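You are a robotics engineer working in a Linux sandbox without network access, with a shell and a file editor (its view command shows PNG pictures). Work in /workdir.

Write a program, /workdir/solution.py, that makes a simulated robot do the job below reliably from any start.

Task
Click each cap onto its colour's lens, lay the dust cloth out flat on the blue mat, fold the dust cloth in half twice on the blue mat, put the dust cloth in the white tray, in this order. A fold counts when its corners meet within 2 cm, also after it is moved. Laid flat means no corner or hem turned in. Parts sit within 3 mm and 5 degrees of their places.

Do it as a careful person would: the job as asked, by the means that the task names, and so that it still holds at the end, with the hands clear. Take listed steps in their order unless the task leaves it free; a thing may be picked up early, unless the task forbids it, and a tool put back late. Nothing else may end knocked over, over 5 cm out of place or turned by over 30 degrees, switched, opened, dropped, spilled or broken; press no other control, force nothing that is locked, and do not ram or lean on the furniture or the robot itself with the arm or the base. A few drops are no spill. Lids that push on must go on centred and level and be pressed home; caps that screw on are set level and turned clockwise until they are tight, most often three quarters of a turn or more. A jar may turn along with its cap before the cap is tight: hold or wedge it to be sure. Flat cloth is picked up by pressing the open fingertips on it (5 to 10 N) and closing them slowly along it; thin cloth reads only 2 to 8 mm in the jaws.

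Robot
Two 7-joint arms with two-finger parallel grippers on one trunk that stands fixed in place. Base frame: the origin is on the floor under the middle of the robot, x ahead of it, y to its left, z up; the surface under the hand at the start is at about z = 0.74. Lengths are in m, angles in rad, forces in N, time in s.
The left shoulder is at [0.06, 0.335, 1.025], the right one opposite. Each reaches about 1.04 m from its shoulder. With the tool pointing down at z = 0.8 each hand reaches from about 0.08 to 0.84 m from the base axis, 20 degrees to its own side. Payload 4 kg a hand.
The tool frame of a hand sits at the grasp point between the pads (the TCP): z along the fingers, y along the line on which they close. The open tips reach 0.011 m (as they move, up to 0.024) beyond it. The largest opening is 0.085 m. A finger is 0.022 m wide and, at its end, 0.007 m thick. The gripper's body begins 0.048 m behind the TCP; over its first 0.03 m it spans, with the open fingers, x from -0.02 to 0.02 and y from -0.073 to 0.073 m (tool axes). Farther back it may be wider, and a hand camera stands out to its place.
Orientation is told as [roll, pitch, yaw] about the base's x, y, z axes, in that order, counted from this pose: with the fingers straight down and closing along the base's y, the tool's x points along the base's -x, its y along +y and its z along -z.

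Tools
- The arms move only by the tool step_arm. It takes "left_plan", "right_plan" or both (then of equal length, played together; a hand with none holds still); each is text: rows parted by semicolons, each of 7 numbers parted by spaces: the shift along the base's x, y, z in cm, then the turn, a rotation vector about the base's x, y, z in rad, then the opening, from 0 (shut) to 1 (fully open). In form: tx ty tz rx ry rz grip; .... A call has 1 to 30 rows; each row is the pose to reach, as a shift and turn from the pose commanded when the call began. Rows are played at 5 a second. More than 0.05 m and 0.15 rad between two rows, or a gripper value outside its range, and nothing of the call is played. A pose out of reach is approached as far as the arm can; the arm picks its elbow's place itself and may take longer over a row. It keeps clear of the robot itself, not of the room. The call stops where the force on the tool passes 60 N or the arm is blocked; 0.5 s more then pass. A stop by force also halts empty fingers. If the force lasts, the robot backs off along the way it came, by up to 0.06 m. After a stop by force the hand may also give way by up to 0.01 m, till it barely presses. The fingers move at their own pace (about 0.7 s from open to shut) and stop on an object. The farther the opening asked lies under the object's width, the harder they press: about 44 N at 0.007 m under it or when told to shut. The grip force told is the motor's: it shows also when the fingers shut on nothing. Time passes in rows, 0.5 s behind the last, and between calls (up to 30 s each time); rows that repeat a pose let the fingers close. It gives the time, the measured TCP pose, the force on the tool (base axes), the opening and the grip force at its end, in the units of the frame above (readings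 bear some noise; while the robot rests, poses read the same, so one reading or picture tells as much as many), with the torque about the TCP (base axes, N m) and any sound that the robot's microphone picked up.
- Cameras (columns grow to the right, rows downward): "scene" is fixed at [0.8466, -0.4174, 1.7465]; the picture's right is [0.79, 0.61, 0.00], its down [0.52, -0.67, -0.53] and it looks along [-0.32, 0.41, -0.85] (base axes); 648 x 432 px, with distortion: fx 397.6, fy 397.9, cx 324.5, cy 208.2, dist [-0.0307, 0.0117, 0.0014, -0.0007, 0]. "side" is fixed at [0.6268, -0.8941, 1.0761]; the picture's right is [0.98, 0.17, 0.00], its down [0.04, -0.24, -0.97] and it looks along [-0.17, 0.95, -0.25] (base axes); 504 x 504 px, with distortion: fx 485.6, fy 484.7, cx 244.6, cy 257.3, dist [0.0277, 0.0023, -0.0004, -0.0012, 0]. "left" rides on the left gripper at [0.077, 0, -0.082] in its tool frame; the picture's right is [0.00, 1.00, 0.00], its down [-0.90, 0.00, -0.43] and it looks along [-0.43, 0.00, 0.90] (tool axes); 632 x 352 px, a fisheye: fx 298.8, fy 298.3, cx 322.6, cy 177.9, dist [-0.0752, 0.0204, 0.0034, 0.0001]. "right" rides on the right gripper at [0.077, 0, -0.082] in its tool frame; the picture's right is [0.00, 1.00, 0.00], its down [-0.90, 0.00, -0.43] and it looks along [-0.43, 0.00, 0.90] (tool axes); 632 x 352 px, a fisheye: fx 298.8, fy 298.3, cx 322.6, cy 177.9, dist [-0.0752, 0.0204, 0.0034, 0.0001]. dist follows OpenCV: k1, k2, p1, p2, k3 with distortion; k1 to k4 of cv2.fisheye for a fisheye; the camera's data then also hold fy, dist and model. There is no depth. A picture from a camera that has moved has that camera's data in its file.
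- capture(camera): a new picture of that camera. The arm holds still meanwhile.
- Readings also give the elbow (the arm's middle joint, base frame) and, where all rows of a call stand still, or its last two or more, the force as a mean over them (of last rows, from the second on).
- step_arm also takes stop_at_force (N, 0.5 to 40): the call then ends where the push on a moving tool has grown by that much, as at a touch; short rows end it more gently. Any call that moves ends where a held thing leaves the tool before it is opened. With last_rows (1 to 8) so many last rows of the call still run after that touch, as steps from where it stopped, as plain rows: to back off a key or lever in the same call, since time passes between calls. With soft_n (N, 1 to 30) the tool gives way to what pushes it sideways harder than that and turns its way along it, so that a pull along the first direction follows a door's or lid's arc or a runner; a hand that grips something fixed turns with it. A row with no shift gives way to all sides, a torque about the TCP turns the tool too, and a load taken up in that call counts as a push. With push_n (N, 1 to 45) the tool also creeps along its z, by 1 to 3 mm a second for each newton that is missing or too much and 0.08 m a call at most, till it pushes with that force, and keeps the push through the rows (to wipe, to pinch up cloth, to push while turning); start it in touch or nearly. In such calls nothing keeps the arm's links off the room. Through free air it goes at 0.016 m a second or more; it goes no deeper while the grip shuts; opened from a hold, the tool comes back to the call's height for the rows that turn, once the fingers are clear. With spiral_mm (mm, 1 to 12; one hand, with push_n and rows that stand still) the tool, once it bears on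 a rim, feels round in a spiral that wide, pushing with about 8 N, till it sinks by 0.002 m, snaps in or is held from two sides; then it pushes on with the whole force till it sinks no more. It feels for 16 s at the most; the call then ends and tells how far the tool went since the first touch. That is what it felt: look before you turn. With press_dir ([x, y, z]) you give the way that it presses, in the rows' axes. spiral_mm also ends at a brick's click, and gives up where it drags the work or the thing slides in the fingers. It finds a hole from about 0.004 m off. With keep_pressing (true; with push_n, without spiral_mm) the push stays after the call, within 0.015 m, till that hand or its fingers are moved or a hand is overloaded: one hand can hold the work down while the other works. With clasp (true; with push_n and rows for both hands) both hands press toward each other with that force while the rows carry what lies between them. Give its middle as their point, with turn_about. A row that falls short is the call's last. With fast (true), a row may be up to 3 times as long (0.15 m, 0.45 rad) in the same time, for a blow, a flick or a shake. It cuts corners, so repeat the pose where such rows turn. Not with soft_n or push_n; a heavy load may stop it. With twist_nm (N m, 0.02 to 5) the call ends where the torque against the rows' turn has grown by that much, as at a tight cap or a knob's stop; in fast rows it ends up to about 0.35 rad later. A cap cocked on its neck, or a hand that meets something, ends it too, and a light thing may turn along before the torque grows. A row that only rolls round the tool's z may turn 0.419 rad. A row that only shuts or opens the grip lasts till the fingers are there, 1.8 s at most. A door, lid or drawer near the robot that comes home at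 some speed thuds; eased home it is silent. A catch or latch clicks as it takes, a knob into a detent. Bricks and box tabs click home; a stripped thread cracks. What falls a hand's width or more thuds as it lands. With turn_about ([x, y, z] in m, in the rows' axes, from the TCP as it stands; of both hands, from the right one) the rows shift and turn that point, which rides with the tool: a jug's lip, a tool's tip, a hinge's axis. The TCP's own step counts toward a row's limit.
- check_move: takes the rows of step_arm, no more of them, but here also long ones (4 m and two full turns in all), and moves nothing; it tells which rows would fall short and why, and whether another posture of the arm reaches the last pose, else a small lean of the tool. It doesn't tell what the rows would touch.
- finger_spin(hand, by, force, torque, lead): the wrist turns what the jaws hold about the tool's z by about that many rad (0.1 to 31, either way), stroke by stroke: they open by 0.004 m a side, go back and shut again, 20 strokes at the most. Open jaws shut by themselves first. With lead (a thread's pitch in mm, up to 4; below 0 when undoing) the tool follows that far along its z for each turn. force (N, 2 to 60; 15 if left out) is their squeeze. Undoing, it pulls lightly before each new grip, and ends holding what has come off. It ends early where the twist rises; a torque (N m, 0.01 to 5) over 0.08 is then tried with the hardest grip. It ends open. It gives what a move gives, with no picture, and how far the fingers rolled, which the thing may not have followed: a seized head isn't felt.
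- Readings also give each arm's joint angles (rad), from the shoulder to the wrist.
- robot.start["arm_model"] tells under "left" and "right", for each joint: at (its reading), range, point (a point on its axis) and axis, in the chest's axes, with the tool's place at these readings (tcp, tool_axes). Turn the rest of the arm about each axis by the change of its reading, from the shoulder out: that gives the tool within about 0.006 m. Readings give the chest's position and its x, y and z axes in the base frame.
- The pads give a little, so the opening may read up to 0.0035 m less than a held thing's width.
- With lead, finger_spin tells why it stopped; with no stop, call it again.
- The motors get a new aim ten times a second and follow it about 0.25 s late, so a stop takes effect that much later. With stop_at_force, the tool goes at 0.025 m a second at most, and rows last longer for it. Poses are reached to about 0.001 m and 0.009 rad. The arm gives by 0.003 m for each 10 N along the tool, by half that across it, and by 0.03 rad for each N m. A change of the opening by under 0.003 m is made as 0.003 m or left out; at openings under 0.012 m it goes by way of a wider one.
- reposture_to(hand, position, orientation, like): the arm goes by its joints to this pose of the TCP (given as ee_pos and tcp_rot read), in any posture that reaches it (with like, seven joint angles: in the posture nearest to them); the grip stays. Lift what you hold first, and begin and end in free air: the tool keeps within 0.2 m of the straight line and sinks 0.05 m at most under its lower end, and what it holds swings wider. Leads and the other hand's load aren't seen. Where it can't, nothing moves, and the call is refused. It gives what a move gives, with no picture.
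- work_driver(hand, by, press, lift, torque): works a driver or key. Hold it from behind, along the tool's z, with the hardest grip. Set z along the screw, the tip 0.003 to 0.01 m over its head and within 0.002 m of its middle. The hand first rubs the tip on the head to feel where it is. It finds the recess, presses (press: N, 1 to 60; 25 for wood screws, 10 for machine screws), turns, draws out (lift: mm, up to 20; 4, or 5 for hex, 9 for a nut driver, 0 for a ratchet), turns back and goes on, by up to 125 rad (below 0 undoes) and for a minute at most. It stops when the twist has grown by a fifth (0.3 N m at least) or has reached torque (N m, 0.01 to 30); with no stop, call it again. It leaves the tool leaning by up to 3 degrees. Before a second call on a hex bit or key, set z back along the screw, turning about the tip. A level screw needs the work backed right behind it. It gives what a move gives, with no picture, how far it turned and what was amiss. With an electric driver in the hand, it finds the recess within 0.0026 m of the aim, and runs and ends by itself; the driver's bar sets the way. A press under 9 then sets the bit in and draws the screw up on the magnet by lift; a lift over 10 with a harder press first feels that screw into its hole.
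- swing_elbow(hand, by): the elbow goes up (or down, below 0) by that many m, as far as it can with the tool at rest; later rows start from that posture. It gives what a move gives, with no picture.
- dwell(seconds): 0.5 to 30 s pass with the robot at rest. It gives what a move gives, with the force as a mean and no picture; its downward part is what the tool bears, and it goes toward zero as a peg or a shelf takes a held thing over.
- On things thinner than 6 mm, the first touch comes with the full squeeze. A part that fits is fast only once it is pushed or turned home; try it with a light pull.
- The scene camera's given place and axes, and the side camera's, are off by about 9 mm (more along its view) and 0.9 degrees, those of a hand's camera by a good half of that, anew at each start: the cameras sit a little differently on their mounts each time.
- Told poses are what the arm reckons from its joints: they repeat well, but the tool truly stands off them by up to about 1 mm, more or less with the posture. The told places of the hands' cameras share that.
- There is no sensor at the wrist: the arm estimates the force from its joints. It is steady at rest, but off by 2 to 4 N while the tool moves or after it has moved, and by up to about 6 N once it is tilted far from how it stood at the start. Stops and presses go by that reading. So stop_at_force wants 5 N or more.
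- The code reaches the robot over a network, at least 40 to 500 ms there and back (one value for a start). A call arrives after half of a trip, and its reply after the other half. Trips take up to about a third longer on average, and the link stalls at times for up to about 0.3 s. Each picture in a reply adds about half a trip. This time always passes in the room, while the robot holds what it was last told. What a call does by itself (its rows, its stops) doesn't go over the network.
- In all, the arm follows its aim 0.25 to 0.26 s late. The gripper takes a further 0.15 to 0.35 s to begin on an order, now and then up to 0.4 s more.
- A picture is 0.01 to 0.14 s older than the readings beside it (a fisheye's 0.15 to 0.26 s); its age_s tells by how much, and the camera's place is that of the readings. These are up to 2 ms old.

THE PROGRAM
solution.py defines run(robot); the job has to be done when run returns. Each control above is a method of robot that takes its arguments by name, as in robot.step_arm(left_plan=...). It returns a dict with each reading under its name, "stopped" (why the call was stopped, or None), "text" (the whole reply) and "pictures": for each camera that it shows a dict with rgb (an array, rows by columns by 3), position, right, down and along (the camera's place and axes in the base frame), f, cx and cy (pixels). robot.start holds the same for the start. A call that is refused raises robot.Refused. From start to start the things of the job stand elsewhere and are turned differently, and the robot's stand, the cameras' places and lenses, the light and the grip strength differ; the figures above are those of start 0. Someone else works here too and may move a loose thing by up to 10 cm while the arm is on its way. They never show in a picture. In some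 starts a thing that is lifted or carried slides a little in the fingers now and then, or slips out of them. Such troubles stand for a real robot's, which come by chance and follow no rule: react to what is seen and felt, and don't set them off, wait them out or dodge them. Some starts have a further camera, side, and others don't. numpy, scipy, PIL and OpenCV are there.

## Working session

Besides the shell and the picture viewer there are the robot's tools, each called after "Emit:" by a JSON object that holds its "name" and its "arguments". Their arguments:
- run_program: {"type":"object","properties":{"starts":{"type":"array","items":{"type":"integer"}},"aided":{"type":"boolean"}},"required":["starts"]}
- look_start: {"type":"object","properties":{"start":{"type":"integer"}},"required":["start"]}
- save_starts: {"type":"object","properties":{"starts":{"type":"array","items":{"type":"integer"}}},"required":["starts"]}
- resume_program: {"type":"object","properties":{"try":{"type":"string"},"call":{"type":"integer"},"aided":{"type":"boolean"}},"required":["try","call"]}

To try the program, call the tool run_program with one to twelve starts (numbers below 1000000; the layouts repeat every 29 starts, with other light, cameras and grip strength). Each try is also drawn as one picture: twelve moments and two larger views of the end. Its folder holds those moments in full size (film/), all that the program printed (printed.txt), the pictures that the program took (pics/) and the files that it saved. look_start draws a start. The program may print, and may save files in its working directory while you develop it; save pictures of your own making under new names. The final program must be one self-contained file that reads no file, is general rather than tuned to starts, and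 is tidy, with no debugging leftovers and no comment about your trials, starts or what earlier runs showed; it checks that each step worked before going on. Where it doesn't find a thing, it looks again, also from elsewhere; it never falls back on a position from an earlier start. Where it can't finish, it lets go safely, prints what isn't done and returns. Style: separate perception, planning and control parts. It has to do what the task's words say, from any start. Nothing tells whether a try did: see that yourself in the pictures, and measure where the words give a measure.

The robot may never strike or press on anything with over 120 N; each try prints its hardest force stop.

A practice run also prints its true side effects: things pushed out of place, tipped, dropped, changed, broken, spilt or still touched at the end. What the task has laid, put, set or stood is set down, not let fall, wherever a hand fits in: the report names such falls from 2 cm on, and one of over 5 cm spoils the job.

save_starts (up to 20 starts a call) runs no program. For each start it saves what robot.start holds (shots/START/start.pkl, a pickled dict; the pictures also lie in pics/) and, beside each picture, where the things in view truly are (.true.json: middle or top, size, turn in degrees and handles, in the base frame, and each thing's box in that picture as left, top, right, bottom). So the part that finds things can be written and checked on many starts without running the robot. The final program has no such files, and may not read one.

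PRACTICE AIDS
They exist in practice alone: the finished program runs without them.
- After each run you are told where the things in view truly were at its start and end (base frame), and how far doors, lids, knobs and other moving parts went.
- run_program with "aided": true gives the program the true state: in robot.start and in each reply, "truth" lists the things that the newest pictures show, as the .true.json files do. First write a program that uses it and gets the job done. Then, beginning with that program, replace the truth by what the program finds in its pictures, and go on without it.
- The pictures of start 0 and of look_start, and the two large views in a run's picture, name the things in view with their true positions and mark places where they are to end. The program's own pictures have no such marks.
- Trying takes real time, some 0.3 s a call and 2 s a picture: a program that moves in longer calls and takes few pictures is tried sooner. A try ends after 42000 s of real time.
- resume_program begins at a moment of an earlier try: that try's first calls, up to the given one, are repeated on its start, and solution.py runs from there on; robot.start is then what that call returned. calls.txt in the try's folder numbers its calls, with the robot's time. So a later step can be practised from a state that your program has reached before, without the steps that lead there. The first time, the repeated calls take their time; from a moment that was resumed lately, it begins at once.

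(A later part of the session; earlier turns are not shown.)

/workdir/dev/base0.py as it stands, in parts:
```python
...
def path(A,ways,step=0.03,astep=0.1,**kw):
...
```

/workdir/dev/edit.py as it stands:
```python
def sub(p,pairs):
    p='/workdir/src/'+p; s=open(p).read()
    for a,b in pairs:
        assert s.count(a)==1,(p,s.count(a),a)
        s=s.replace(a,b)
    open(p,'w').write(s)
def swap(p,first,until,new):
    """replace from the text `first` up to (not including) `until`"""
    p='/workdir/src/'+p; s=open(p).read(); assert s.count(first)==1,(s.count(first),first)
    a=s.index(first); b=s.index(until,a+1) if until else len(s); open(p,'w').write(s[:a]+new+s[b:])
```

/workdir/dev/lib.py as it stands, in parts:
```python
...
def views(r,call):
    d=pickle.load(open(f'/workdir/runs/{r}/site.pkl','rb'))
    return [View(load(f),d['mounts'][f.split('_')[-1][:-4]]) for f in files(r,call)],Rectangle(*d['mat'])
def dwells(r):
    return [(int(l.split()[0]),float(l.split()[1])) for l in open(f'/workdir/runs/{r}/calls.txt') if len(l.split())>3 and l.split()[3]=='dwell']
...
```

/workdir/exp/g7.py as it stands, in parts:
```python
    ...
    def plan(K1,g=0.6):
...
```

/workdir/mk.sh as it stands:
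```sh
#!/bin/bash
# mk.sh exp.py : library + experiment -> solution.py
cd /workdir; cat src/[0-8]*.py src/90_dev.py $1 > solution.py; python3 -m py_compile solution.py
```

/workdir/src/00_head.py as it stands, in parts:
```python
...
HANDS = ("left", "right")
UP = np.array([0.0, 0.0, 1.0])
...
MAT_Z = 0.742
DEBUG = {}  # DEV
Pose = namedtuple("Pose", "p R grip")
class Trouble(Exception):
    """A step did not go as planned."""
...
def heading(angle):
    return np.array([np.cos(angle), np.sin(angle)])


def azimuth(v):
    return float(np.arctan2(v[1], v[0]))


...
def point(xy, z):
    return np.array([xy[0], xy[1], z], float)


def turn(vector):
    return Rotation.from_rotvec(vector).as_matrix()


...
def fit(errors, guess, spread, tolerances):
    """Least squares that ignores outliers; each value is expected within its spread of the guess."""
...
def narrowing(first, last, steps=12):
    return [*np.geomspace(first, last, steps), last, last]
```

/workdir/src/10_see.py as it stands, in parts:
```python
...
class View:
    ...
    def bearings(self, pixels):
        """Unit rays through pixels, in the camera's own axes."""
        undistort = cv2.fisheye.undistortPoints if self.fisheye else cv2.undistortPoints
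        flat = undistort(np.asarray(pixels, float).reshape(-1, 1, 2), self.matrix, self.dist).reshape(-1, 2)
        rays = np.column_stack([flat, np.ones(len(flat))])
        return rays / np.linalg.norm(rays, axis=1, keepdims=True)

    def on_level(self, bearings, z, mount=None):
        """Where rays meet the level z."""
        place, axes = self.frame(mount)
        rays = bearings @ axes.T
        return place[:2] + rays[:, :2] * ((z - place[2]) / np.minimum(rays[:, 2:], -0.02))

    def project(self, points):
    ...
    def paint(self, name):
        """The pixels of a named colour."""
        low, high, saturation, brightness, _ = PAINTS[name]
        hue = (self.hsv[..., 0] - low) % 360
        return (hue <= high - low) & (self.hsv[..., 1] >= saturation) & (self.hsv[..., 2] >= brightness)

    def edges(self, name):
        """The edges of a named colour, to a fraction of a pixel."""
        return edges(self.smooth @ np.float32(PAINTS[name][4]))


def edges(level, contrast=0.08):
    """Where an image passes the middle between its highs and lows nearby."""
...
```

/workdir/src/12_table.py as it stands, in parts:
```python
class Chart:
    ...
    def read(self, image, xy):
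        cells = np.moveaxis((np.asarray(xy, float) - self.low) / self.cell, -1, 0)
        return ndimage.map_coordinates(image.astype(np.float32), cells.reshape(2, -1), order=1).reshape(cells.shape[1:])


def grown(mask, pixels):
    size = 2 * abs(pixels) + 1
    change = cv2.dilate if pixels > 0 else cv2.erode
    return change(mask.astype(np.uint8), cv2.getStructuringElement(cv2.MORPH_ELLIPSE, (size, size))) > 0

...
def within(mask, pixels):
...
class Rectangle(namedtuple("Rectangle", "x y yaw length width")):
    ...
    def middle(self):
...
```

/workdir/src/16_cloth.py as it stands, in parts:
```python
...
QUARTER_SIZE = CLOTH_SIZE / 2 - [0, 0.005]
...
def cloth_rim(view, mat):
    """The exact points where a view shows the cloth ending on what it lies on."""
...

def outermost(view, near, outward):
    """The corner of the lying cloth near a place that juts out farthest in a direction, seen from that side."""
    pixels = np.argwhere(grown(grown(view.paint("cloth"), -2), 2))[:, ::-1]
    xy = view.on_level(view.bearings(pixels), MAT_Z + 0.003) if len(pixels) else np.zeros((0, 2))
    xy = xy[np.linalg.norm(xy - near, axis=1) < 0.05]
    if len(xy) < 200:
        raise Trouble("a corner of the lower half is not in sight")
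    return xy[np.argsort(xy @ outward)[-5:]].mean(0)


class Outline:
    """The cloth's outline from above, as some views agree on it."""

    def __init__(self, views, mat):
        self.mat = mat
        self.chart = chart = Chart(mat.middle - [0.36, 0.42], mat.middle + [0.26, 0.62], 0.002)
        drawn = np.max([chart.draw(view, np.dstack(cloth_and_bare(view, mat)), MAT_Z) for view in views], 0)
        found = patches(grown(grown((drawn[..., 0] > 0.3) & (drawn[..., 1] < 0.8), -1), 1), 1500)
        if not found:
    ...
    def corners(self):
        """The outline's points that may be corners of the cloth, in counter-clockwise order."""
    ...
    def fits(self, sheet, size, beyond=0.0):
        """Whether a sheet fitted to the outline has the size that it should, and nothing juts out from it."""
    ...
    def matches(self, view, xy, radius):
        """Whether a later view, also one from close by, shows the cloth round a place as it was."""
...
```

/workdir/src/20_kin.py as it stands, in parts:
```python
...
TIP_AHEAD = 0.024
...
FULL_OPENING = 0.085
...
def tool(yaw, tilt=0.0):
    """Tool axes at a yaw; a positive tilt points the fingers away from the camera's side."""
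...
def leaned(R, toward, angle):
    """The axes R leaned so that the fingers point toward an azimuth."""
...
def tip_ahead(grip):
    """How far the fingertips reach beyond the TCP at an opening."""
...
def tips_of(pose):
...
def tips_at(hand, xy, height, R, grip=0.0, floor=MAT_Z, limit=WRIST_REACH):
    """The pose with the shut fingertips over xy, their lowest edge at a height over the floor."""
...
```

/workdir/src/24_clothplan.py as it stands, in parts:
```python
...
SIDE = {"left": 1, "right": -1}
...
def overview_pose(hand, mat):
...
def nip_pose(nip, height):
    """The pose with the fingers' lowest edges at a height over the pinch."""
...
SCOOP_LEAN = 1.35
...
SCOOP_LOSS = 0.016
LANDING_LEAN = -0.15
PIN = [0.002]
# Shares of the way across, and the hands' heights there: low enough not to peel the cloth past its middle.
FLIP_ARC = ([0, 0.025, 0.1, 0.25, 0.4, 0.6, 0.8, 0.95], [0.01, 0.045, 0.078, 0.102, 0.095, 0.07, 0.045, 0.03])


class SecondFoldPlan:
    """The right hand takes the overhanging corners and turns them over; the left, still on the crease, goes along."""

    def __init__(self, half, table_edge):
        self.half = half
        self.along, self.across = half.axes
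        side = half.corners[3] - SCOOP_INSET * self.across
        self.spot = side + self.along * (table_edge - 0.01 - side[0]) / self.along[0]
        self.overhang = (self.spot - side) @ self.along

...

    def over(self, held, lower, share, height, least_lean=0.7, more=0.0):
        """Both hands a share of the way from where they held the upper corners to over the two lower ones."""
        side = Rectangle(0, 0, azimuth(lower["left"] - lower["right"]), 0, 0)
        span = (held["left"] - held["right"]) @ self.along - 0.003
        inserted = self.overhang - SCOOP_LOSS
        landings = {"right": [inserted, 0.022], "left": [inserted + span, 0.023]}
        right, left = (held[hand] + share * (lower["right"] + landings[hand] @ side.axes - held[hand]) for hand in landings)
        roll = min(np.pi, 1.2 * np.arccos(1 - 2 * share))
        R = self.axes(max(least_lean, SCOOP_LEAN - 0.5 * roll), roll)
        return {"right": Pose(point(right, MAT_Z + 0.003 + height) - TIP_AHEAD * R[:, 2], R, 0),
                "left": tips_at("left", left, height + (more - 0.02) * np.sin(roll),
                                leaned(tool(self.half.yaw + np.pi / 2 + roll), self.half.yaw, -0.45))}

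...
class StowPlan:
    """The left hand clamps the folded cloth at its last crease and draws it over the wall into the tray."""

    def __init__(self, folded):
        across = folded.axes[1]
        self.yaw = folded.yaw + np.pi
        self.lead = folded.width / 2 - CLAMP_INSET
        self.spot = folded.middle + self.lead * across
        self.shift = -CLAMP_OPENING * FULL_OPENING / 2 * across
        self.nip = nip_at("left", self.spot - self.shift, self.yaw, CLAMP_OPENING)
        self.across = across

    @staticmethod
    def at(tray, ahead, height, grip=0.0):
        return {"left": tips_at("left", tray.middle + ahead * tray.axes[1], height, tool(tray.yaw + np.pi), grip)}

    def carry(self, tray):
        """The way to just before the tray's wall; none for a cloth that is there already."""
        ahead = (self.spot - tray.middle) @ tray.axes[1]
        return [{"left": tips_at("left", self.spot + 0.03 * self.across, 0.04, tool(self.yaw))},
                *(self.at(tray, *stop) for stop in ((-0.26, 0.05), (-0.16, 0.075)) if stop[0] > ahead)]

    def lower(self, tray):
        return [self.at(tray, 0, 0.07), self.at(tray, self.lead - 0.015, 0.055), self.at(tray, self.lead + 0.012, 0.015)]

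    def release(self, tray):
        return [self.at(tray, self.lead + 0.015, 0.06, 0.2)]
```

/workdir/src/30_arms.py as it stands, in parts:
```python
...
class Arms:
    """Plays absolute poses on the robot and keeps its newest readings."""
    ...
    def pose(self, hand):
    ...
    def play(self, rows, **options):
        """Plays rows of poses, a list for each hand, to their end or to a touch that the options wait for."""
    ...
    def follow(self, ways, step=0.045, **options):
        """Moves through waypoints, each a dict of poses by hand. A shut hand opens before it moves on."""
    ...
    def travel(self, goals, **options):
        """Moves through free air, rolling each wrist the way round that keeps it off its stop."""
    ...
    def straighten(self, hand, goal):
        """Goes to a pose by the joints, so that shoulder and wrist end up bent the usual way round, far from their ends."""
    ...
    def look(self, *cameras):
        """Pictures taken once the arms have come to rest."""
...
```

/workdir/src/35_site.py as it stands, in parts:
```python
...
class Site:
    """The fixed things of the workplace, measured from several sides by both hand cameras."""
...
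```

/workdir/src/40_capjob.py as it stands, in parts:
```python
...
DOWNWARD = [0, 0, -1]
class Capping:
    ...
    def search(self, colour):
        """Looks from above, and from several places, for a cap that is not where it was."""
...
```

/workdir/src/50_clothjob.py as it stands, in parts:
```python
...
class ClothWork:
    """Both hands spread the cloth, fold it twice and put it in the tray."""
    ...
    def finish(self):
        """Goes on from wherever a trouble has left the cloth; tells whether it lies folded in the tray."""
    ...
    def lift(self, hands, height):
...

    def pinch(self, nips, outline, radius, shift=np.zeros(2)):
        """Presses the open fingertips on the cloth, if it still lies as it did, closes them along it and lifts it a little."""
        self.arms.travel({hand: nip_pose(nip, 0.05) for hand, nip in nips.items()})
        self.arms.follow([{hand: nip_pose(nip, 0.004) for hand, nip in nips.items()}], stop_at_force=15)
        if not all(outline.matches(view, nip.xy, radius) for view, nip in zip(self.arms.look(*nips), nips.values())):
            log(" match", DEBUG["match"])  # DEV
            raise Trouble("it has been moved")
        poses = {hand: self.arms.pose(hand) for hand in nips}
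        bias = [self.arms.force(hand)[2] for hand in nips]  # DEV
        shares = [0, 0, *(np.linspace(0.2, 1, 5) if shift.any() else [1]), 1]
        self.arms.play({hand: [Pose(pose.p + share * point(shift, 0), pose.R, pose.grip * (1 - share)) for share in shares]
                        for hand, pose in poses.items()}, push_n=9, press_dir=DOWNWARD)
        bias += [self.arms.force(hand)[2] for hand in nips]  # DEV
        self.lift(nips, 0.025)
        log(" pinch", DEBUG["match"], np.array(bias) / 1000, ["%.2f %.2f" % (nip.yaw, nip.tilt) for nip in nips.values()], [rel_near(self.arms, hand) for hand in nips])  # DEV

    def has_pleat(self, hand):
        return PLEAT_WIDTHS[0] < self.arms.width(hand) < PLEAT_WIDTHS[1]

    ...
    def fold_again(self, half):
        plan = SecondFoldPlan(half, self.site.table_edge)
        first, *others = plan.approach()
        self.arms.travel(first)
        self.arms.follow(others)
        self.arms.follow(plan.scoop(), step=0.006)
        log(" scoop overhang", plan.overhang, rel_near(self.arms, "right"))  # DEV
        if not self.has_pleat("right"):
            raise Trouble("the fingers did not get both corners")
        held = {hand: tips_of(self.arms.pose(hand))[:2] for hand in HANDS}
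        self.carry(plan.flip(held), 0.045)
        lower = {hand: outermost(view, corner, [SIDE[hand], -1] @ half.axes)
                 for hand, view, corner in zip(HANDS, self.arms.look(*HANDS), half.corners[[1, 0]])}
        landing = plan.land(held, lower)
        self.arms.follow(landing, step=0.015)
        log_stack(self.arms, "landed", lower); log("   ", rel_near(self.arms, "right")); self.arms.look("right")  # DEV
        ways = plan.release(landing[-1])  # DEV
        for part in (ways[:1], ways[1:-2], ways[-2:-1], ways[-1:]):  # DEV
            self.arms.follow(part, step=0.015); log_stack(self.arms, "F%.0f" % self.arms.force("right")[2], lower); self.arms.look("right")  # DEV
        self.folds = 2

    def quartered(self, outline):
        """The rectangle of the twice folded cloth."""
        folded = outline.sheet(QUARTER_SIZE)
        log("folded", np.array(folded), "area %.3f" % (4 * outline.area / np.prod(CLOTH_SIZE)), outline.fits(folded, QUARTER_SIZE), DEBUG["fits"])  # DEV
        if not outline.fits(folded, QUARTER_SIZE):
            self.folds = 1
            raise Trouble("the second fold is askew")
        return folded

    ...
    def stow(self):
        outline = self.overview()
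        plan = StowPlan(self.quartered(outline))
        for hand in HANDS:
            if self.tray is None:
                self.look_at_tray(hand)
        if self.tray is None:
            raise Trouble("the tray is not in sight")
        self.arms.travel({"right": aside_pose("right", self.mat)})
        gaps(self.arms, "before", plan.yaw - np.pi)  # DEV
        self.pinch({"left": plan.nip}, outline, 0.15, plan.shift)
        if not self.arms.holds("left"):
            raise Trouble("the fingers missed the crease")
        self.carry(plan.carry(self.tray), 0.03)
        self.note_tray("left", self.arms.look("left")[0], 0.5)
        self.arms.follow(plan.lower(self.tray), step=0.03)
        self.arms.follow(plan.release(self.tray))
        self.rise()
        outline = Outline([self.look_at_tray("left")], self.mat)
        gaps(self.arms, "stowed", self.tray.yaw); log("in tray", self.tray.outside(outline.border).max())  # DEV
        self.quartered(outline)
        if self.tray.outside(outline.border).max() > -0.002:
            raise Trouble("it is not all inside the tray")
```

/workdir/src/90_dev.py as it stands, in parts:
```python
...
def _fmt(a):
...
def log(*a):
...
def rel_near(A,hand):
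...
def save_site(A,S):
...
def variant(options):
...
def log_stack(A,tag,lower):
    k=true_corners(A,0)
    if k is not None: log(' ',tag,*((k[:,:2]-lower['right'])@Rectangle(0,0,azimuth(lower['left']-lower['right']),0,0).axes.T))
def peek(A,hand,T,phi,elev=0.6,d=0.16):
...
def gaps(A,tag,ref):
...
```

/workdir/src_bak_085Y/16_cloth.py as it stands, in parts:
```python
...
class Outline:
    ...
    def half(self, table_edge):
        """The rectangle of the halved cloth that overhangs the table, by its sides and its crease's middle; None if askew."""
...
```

View /workdir/v/m.png

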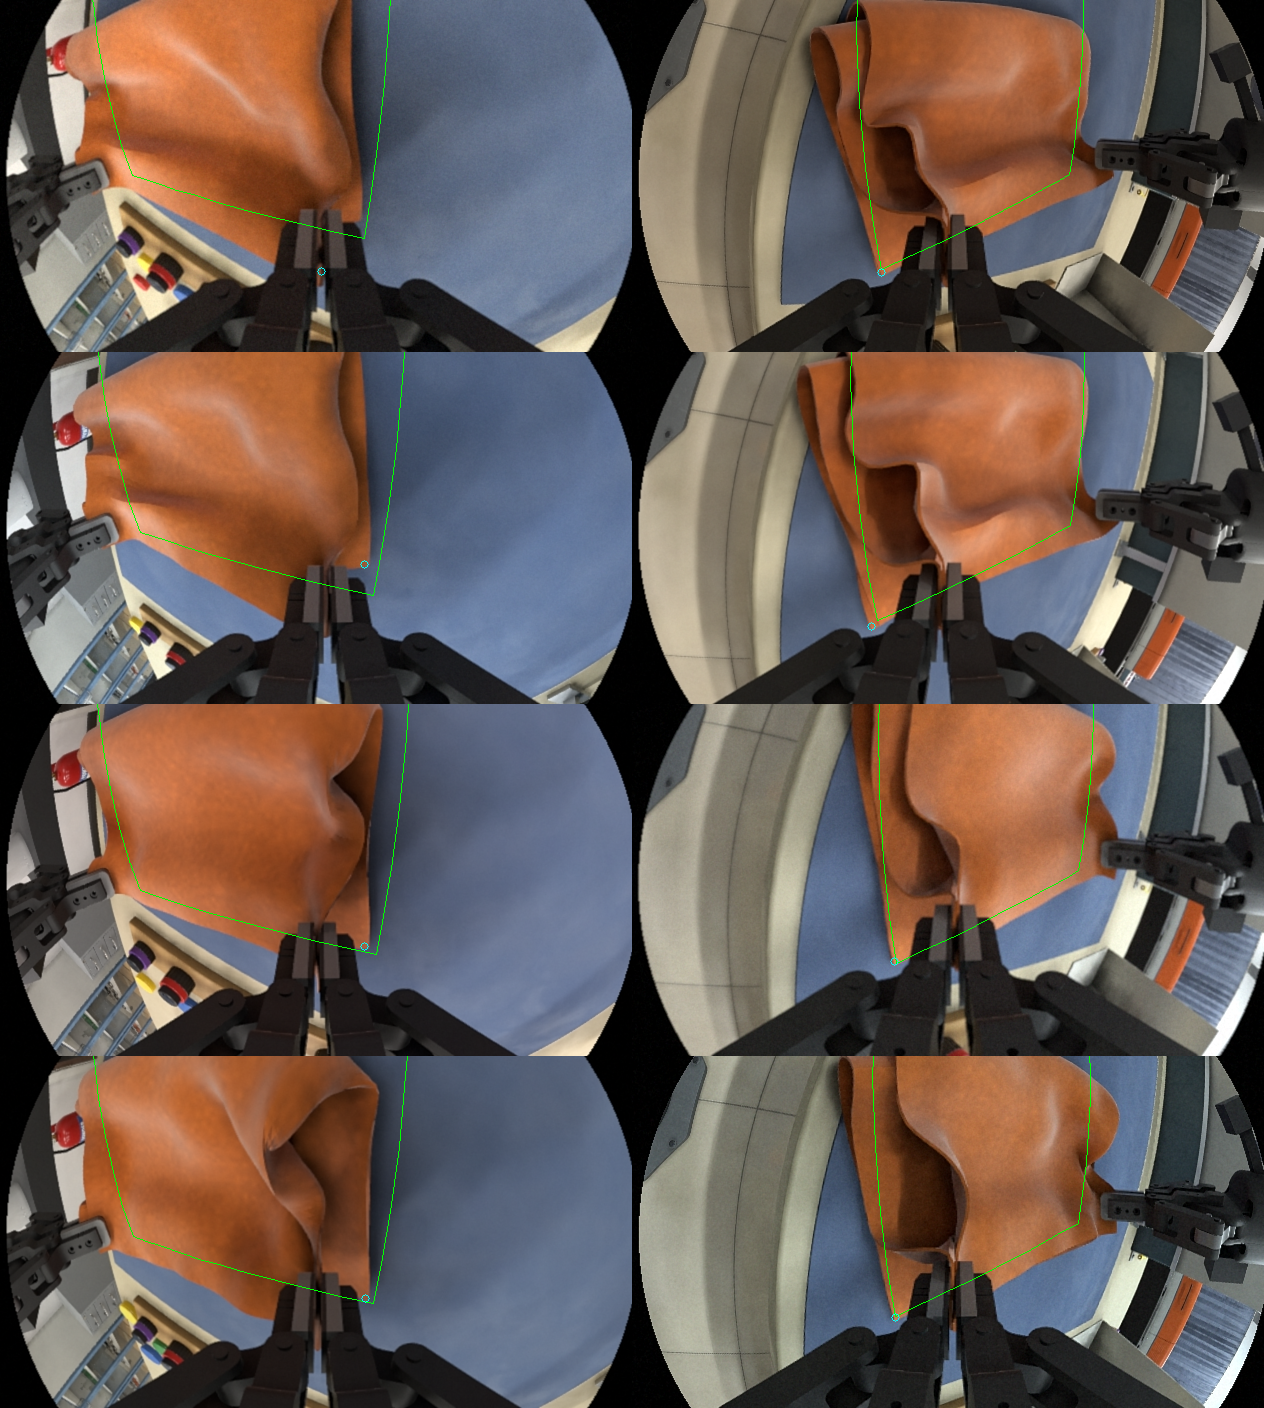

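```bash
cd /workdir; python3 - <<'E'
import sys; sys.path.insert(0,'dev')
from edit import *
swap('16_cloth.py','def outermost(','class Outline:','''def near_corner(view, mat, half):
    """The near right corner of the halved cloth as it lies now, turned like its near edge."""
    rim = cloth_rim(view, mat)
    x, y = half.axes @ (rim - half.corners[0]).T
    edge = rim[(np.abs(x + 0.01) < 0.03) & (np.abs(y - 0.05) < 0.04)]
    pixels = np.argwhere(grown(grown(view.paint("cloth"), -2), 2))[:, ::-1]
    if len(edge) < 30 or not len(pixels):
        raise Trouble("the lower half is not in sight")
    out, yaw = fit(lambda values: (edge - half.corners[0]) @ heading(values[1]) - values[0], [0, half.yaw], [0.02, 0.2], narrowing(0.02, 0.001))
    axes = Rectangle(0, 0, yaw, 0, 0).axes
    x, y = axes @ (view.on_level(view.bearings(pixels), MAT_Z + 0.003) - half.corners[0]).T
    along = np.sort(y[(np.abs(x - out) < 0.006) & (np.abs(y) < 0.05)])
    if len(along) < 100:
        raise Trouble("the lower half's corner is not in sight")
    return Rectangle(*(half.corners[0] + [out, along[:5].mean()] @ axes), yaw, 0, 0)


''')
swap('24_clothplan.py','LANDING_LEAN = -0.15','        self.half = half','''LANDING_LEAN = -0.15
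TUNE = {"more": 0.0, "scale": 1.0}  # DEV
# Shares of the way across, and the hands' heights there: just enough to peel the cloth up to its middle.
FLIP_ARC = ([0, 0.025, 0.1, 0.25, 0.4, 0.6, 0.8, 0.95], [0.01, 0.045, 0.078, 0.102, 0.095, 0.07, 0.045, 0.03])


class SecondFoldPlan:
    """The right hand takes the overhanging corners and turns them over; the left, still on the crease, goes along."""

    def __init__(self, half, table_edge):
''')
swap('24_clothplan.py','    def over(self','    @staticmethod\n    def at(tray','''    def over(self, held, corner, share, height, least_lean=0.7):
        """Both hands a share of the way from where they held the upper half to over the lower half's corners."""
        span = (held["left"] - held["right"]) @ self.along - 0.003
        inserted = self.overhang - SCOOP_LOSS
        landings = {"right": [inserted, 0.02], "left": [inserted + span, 0.023]}
        right, left = (held[hand] + share * (corner.middle + landings[hand] @ corner.axes - held[hand]) for hand in landings)
        roll = min(np.pi, 1.2 * np.arccos(1 - 2 * share))
        R = turn((corner.yaw - self.half.yaw) * UP) @ self.axes(max(least_lean, SCOOP_LEAN - 0.5 * roll), roll)
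        return {"right": Pose(point(right, MAT_Z + 0.003 + height) - TIP_AHEAD * R[:, 2], R, 0),
                "left": tips_at("left", left, height + (TUNE["more"] - 0.02) * np.sin(roll),
                                leaned(tool(corner.yaw + np.pi / 2 + roll), corner.yaw, -0.45))}

    def flip(self, held):
        corner = Rectangle(*self.half.corners[0], self.half.yaw, 0, 0)
        return [self.over(held, corner, share, TUNE["scale"] * np.interp(share, *FLIP_ARC))
                for share in (1 - np.cos(np.linspace(0, 2.7, 21))) / 2]

    def land(self, held, corner):
        return [self.over(held, corner, 1, 0.022, 0.5), self.over(held, corner, 1, 0.009, LANDING_LEAN)]

    def release(self, poses):
        """The right hand's front finger stays over the corners while the other one opens away from them."""
        left, right = poses["left"], poses["right"]
        pin = point(tips_of(right), MAT_Z + 0.007)
        ways = [Pose(pin - grip * FULL_OPENING / 2 * right.R[:, 1] - tip_ahead(grip) * right.R[:, 2], right.R, grip)
                for grip in (0, 0.15, 0.2, 0.25, 0.3, 0.35, 0.4, 0.4, 0.4)]
        return [*({"right": pose} for pose in ways), {"right": ways[-1]._replace(p=ways[-1].p + 0.04 * UP)},
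                {"left": tips_at("left", tips_of(left)[:2] + 0.025 * self.along, 0.05, left.R, 0.3)}]


CLAMP_INSET = 0.028
CLAMP_WIDTH = 0.05
CLAMP_LEAN = 0.17


class StowPlan:
    """The left hand clamps the folded cloth at its last bend and draws it over the wall into the tray."""

    def __init__(self, folded):
        self.across = folded.axes[1]
        self.yaw = folded.yaw + np.pi
        self.lead = folded.width / 2 - CLAMP_INSET
        self.spot = folded.middle + self.lead * self.across

    def clamp(self):
        """One finger stays on top of the layers, while the other slides in over the mat and takes up the bend."""
        R = leaned(tool(self.yaw), azimuth(-self.across), CLAMP_LEAN)
        outward = R[:, 1] * np.sign(R[:2, 1] @ self.across)
        inner = point(self.spot, MAT_Z + 0.006 - CLAMP_WIDTH * outward[2])
        grips = CLAMP_WIDTH / FULL_OPENING * np.array([1, 1, 1, *np.linspace(0.94, 0.25, 12), 0, 0, 0])
        places = [inner + grip * FULL_OPENING / 2 * outward - tip_ahead(grip) * R[:, 2] for grip in grips]
        return [Pose(point(place, places[0][2]), R, grip) for place, grip in zip(places, grips)]

''')
swap('50_clothjob.py','    def pinch(self','    def has_pleat(','''    def take_hold(self, closings, outline, radius):
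        """Presses the open fingertips on the cloth, if it still lies as it did, closes them along it and lifts it a little."""
        starts = {hand: poses[0] for hand, poses in closings.items()}
        self.arms.travel({hand: pose._replace(p=pose.p + 0.046 * UP) for hand, pose in starts.items()})
        self.arms.follow([starts], stop_at_force=15)
        if not all(outline.matches(view, tips_of(pose)[:2], radius) for view, pose in zip(self.arms.look(*starts), starts.values())):
            log(" match", DEBUG["match"])  # DEV
            raise Trouble("it has been moved")
        self.arms.play({hand: [pose._replace(p=pose.p + self.arms.pose(hand).p - poses[0].p) for pose in poses]
                        for hand, poses in closings.items()}, push_n=9, press_dir=DOWNWARD)
        self.lift(starts, 0.025)
        log(" pinch", DEBUG["match"], [rel_near(self.arms, hand) for hand in starts])  # DEV

    def pinch(self, nips, outline, radius):
        self.take_hold({hand: [nip_pose(nip, 0.004)._replace(grip=share * nip.opening) for share in (1, 1, 0, 0)]
                        for hand, nip in nips.items()}, outline, radius)

''')
swap('50_clothjob.py','        lower = {hand: outermost','    def quartered(','''        corner = near_corner(self.arms.look("right")[0], self.mat, half)
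        log_stack(self.arms, "rot %.0f moved %s" % (np.degrees(corner.yaw - half.yaw), _fmt((corner.middle - half.corners[0]) @ half.axes.T)), corner)  # DEV
        landing = plan.land(held, corner)
        self.arms.follow(landing, step=0.015)
        log_stack(self.arms, "landed", corner); self.arms.look("right")  # DEV
        self.arms.follow(plan.release(landing[-1]), step=0.015)
        log_stack(self.arms, "released", corner)  # DEV
        self.folds = 2
        self.lift(HANDS, 0.08)
        self.arms.travel({"left": overview_pose("left", self.mat)})
        self.arms.straighten("right", overview_pose("right", self.mat))

''')
sub('50_clothjob.py',[('self.pinch({"left": plan.nip}, outline, 0.15, plan.shift)','self.take_hold({"left": plan.clamp()}, outline, 0.15)\n        gaps(self.arms, "clamped", plan.yaw - np.pi)  # DEV'),
("""        self.arms.follow(plan.lower(self.tray), step=0.03)
""","""        gaps(self.arms, "carried", self.tray.yaw)  # DEV
        self.arms.follow(plan.lower(self.tray), step=0.03)
        gaps(self.arms, "lowered", self.tray.yaw)  # DEV
"""),
("""        if not outline.fits(folded, QUARTER_SIZE):
""","""        if not outline.fits(folded, QUARTER_SIZE) and not DEBUG.get("lenient"):
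""")])
sub('90_dev.py',[("""log(' ',tag,*((k[:,:2]-lower['right'])@Rectangle(0,0,azimuth(lower['left']-lower['right']),0,0).axes.T))""","""log(' ',tag,*((k[:,:2]-lower.middle)@lower.axes.T))""")])
E
cat > exp/a3.py <<'E'
CLOTH_TRIES=1
def run(robot):
    try:
        A=Arms(robot); S=Site(A); save_site(A,S); W=ClothWork(A,S); DEBUG['lenient']=1
        TUNE['more'],TUNE['scale']=variant([(0.008,1.0),(0.002,1.06),(0.01,1.06)])
        log('DONE',W.finish())
    except Exception as e:
        import traceback; log('CRASH',traceback.format_exc()[-600:])
E
./mk.sh exp/a3.py
cat > /tmp/t.py <<'E'
import sys; sys.path.insert(0,'/workdir/dev')
from lib import *
import re
for s in (0,4,6,8,11,13,17,21):
    r=f'086_start{s}'
    txt=open(f'runs/{r}/log.txt').read()
    h=[float(x)/1000 for x in re.search(r'\nhalf \[([^\]]*)\]',txt)[1].split()]; half=Rectangle(*h)
    t=float(re.search(r'CLOTH half t(\d+)',txt)[1]); c=[d[0] for d in dwells(r) if d[1]>t+2]
    for k in (0,1):
        vs,mat=views(r,c[k]); q=near_corner(vs[-1],mat,half)
        print(s,k,np.round(1000*(q.middle-half.corners[0])@half.axes.T,1),'%.1f'%np.degrees(q.yaw-half.yaw),end=' | ')
    print()
q=Rectangle(0.55,-0.04,0.45,0.2,0.15); P=StowPlan(q)
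for p in P.clamp()[::4]:
    y=p.R[:,1]*np.sign(p.R[:2,1]@P.across); t=p.p+tip_ahead(p.grip)*p.R[:,2]; w=p.grip*FULL_OPENING/2
    print(np.round(1000*np.array([*(((t-w*y)[:2]-P.spot)@q.axes.T),(t-w*y)[2]-MAT_Z,(t+w*y)[2]-MAT_Z]),1),round(p.grip,2))
E
python3 /tmp/t.py
```

```text
Traceback (most recent call last):
  File "/tmp/t.py", line 10, in <module>
    vs,mat=views(r,c[k]); q=near_corner(vs[-1],mat,half)
                            ~~~~~~~~~~~^^^^^^^^^^^^^^^^^
  File "/workdir/src/16_cloth.py", line 50, in near_corner
    raise Trouble("the lower half is not in sight")
lib.Trouble: the lower half is not in sight
```

```bash
cd /workdir; cat > /tmp/t2.py <<'E'
import sys; sys.path.insert(0,'/workdir/dev')
from lib import *
import re
ims=[]
for s in (0,4,6,13):
    r=f'086_start{s}'
    txt=open(f'runs/{r}/log.txt').read()
    h=[float(x)/1000 for x in re.search(r'\nhalf \[([^\]]*)\]',txt)[1].split()]; half=Rectangle(*h)
    t=float(re.search(r'CLOTH half t(\d+)',txt)[1]); c=[d[0] for d in dwells(r) if d[1]>t+2]; row=[]
    for k in (0,1):
        vs,mat=views(r,c[k]); v=vs[-1]; rim=cloth_rim(v,mat); im=v.rgb[:,:,::-1].copy()
        x,y=half.axes@(rim-half.corners[0]).T; sel=(np.abs(x+0.01)<0.03)&(np.abs(y-0.05)<0.04); print(s,k,len(rim),sel.sum())
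        for p,a in zip(v.project(np.column_stack([rim,np.full(len(rim),0.744)])),sel): cv2.circle(im,tuple(np.int32(p)),0,(0,255,0) if a else (255,255,0),-1)
        row.append(im[:,100:540])
    ims.append(np.hstack(row))
cv2.imwrite('v/m.png',np.vstack([np.hstack(ims[:2]),np.hstack(ims[2:])]))
E
python3 /tmp/t2.py
```

```text
0 0 715 0
0 1 709 187
4 0 536 14
4 1 713 145
6 0 693 9
6 1 657 111
13 0 694 13
13 1 683 127
```

View /workdir/v/m.png

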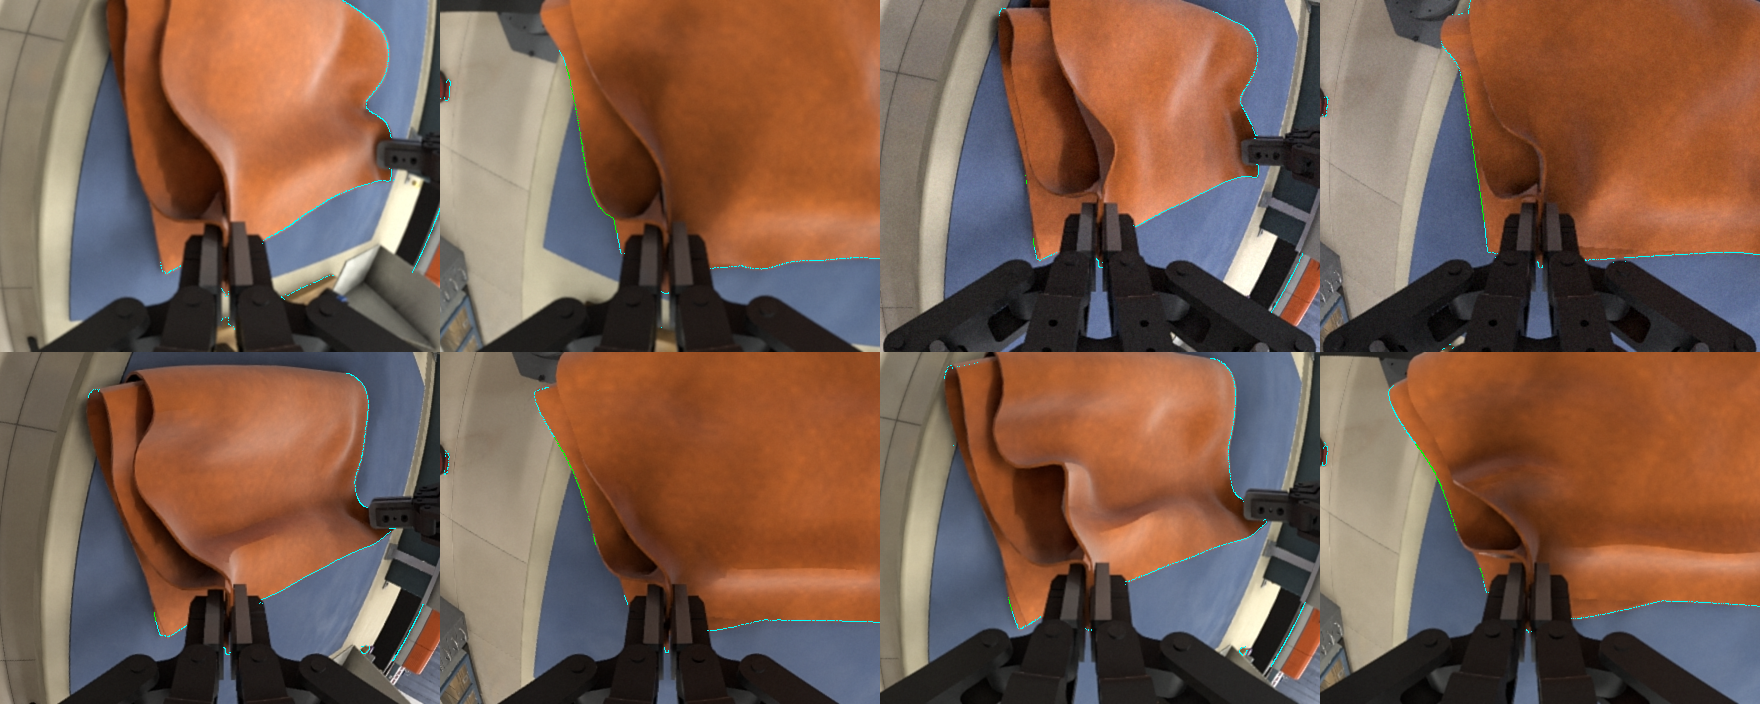

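```bash
cd /workdir; python3 - <<'E'
import sys; sys.path.insert(0,'dev')
from edit import *
swap('16_cloth.py','def near_corner(','class Outline:','''def near_corner(view, half):
    """The near right corner of the halved cloth as it lies now, in the hand's shadow, turned like its near edge."""
    red, _, blue = np.moveaxis(view.smooth, -1, 0)
    warmth = (red - blue) / (red + blue + 0.05)
    pixels = edges(warmth, 0.3)
    pixels = pixels[within(grown(warmth > 0.25, 3) & grown(grown(warmth < -0.1, -1), 4), pixels)]
    rim = view.on_level(view.bearings(pixels), MAT_Z + 0.003) - half.corners[0] if len(pixels) else pixels
    rim = rim[np.all(np.abs(rim @ half.axes.T - [-0.01, 0.025]) < [0.03, 0.06], axis=1)]
    if len(rim) < 50:
        raise Trouble("the lower half is not in sight")
    out, yaw = fit(lambda values: rim @ heading(values[1]) - values[0], [0, half.yaw], [0.02, 0.2], narrowing(0.02, 0.001))
    axes = Rectangle(0, 0, yaw, 0, 0).axes
    x, y = axes @ rim.T
    return Rectangle(*(half.corners[0] + [out, y[np.abs(x - out) < 0.008].min()] @ axes), yaw, 0, 0)


''')
sub('50_clothjob.py',[('near_corner(self.arms.look("right")[0], self.mat, half)','near_corner(self.arms.look("right")[0], half)')])
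E
./mk.sh exp/a3.py; sed -i 's/near_corner(vs\[-1\],mat,half)/near_corner(vs[-1],half); o=outermost(vs[-1],half.corners[0],[-1,-1]@half.axes); print("old",np.round(1000*(o-half.corners[0])@half.axes.T,1),end=" ")/; s/^import re/import re\nexec(open("src_bak_089\/16_cloth.py").read().split("def outermost")[1].split("class Outline")[0].join(["def outermost",""]))/' /tmp/t.py; python3 /tmp/t.py
```

```text
old [-1.9  0.2] 0 0 [-2.5 -2.3] 6.2 | old [ 11.  -26.1] 0 1 [-9.  -4.3] 13.0 | 
old [0.1 1.4] 4 0 [-1.5 -0.7] 0.8 | old [-10.8 -10.1] 4 1 [-10.3 -13. ] 3.4 | 
old [ 0.4 -2.9] 6 0 [ 1.  -6.3] 9.7 | old [-4.7  7.1] 6 1 [-7.7  0.9] 13.8 | 
old [-0.9 -2.3] 8 0 [-0.6 -5.1] 7.9 | old [-6.2 -7.6] 8 1 [-6.9 -9.4] -3.3 | 
old [-0.1 -0.6] 11 0 [-0.9 -3.1] 5.7 | old [-6.3  1.5] 11 1 [-6.6 -4.7] 7.4 | 
old [-4. -2.] 13 0 [-4.6 -4.3] 5.2 | old [-9.6  6.8] 13 1 [-9.2  2.2] 17.6 | 
old [-1.1  2.4] 17 0 [-2.1 -0.3] 2.1 | old [-12.6  -8.6] 17 1 [-13.4 -12.8] 4.4 | 
old [ 2.4 -3.2] 21 0 [ 1.6 -5.6] 8.8 | old [-1.3 14.6] 21 1 [-0.9 10.3] 10.5 | 
[ 0.   0.  14.5  6. ] 0.59
[ 0.   0.  12.9  5.5] 0.52
[ 0.   0.  10.2  4.9] 0.37
[0.  0.  8.  4.8] 0.22
[0.  0.  5.8 5.8] 0.0
```

```bash
cd /workdir; python3 - <<'E'
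import sys; sys.path.insert(0,'dev')
from edit import *
swap('16_cloth.py','def near_corner(','class Outline:','''def lower_corner(view, near, axes):
    """Where an edge of the lying cloth ends, also in a hand's shadow. The axes point inward: across the edge, and along it."""
    red, _, blue = np.moveaxis(view.smooth, -1, 0)
    warmth = (red - blue) / (red + blue + 0.05)
    pixels = edges(warmth, 0.3)
    pixels = pixels[within(grown(warmth > 0.25, 3) & grown(grown(warmth < -0.1, -1), 4), pixels)]
    rim = (view.on_level(view.bearings(pixels), MAT_Z + 0.003) - near) @ axes.T if len(pixels) else pixels
    x, y = rim[np.all(np.abs(rim - [0, 0.025]) < [0.03, 0.06], axis=1)].T
    if len(x) < 50:
        raise Trouble("the lower half is not in sight")
    inward, slope = fit(lambda values: x - values[0] - values[1] * y, [0, 0], [0.02, 0.2], narrowing(0.02, 0.001))
    end = y[np.abs(x - inward - slope * y) < 0.005].min() + 0.002
    return near + [inward + slope * end, end] @ axes


''')
sub('50_clothjob.py',[('''        corner = near_corner(self.arms.look("right")[0], half)
''','''        left, right = (lower_corner(view, near, half.axes * [[-SIDE[hand]], [1]])
                       for hand, view, near in zip(HANDS, self.arms.look(*HANDS), half.corners[[1, 0]]))
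        corner = Rectangle(*right, azimuth(left - right), 0, 0)
''')])
E
./mk.sh exp/a3.py; cat > /tmp/t.py <<'E'
import sys; sys.path.insert(0,'/workdir/dev')
from lib import *
import re
exec(open("src_bak_089/16_cloth.py").read().split("def outermost")[1].split("class Outline")[0].join(["def outermost",""]))
for s in (0,4,6,8,11,13,17,21):
    r=f'086_start{s}'
    txt=open(f'runs/{r}/log.txt').read()
    h=[float(x)/1000 for x in re.search(r'\nhalf \[([^\]]*)\]',txt)[1].split()]; half=Rectangle(*h)
    t=float(re.search(r'CLOTH half t(\d+)',txt)[1]); c=[d[0] for d in dwells(r) if d[1]>t+2]
    vs,mat=views(r,c[0])
    for hand,v,near in zip(HANDS,vs,half.corners[[1,0]]):
        q=lower_corner(v,near,half.axes*[[-SIDE[hand]],[1]]); o=outermost(v,near,[SIDE[hand],-1]@half.axes)
        print(s,hand,np.round(1000*(q-near)@half.axes.T,1),'old',np.round(1000*(o-near)@half.axes.T,1),end=' | ')
    print()
E
python3 /tmp/t.py
```

```text
0 left [-4.9  9.8] old [-7.4  9.9] | 0 right [-2.8  0.1] old [-1.9  0.2] | 
4 left [-3.9  1.6] old [-5.6  6.3] | 4 right [-1.5  1.4] old [0.1 1.4] | 
6 left [-4.6 20.7] old [-8.6 20.2] | 6 right [ 0.5 -3.7] old [ 0.4 -2.9] | 
8 left [-1.8 14.1] old [-25.1 -41.9] | 8 right [-1.  -2.4] old [-0.9 -2.3] | 
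11 left [-3.5  3.4] old [-4.9  3.5] | 11 right [-1.1 -0.7] old [-0.1 -0.6] | 
13 left [-4.8 22.9] old [-8.  23.1] | 13 right [-4.9 -2.2] old [-4. -2.] | 
17 left [-5.   4.1] old [-7.6  4.5] | 17 right [-2.2  1.9] old [-1.1  2.4] | 
21 left [-3.5 20.8] old [-5.2 21.3] | 21 right [ 1.2 -3.2] old [ 2.4 -3.2] | 
```

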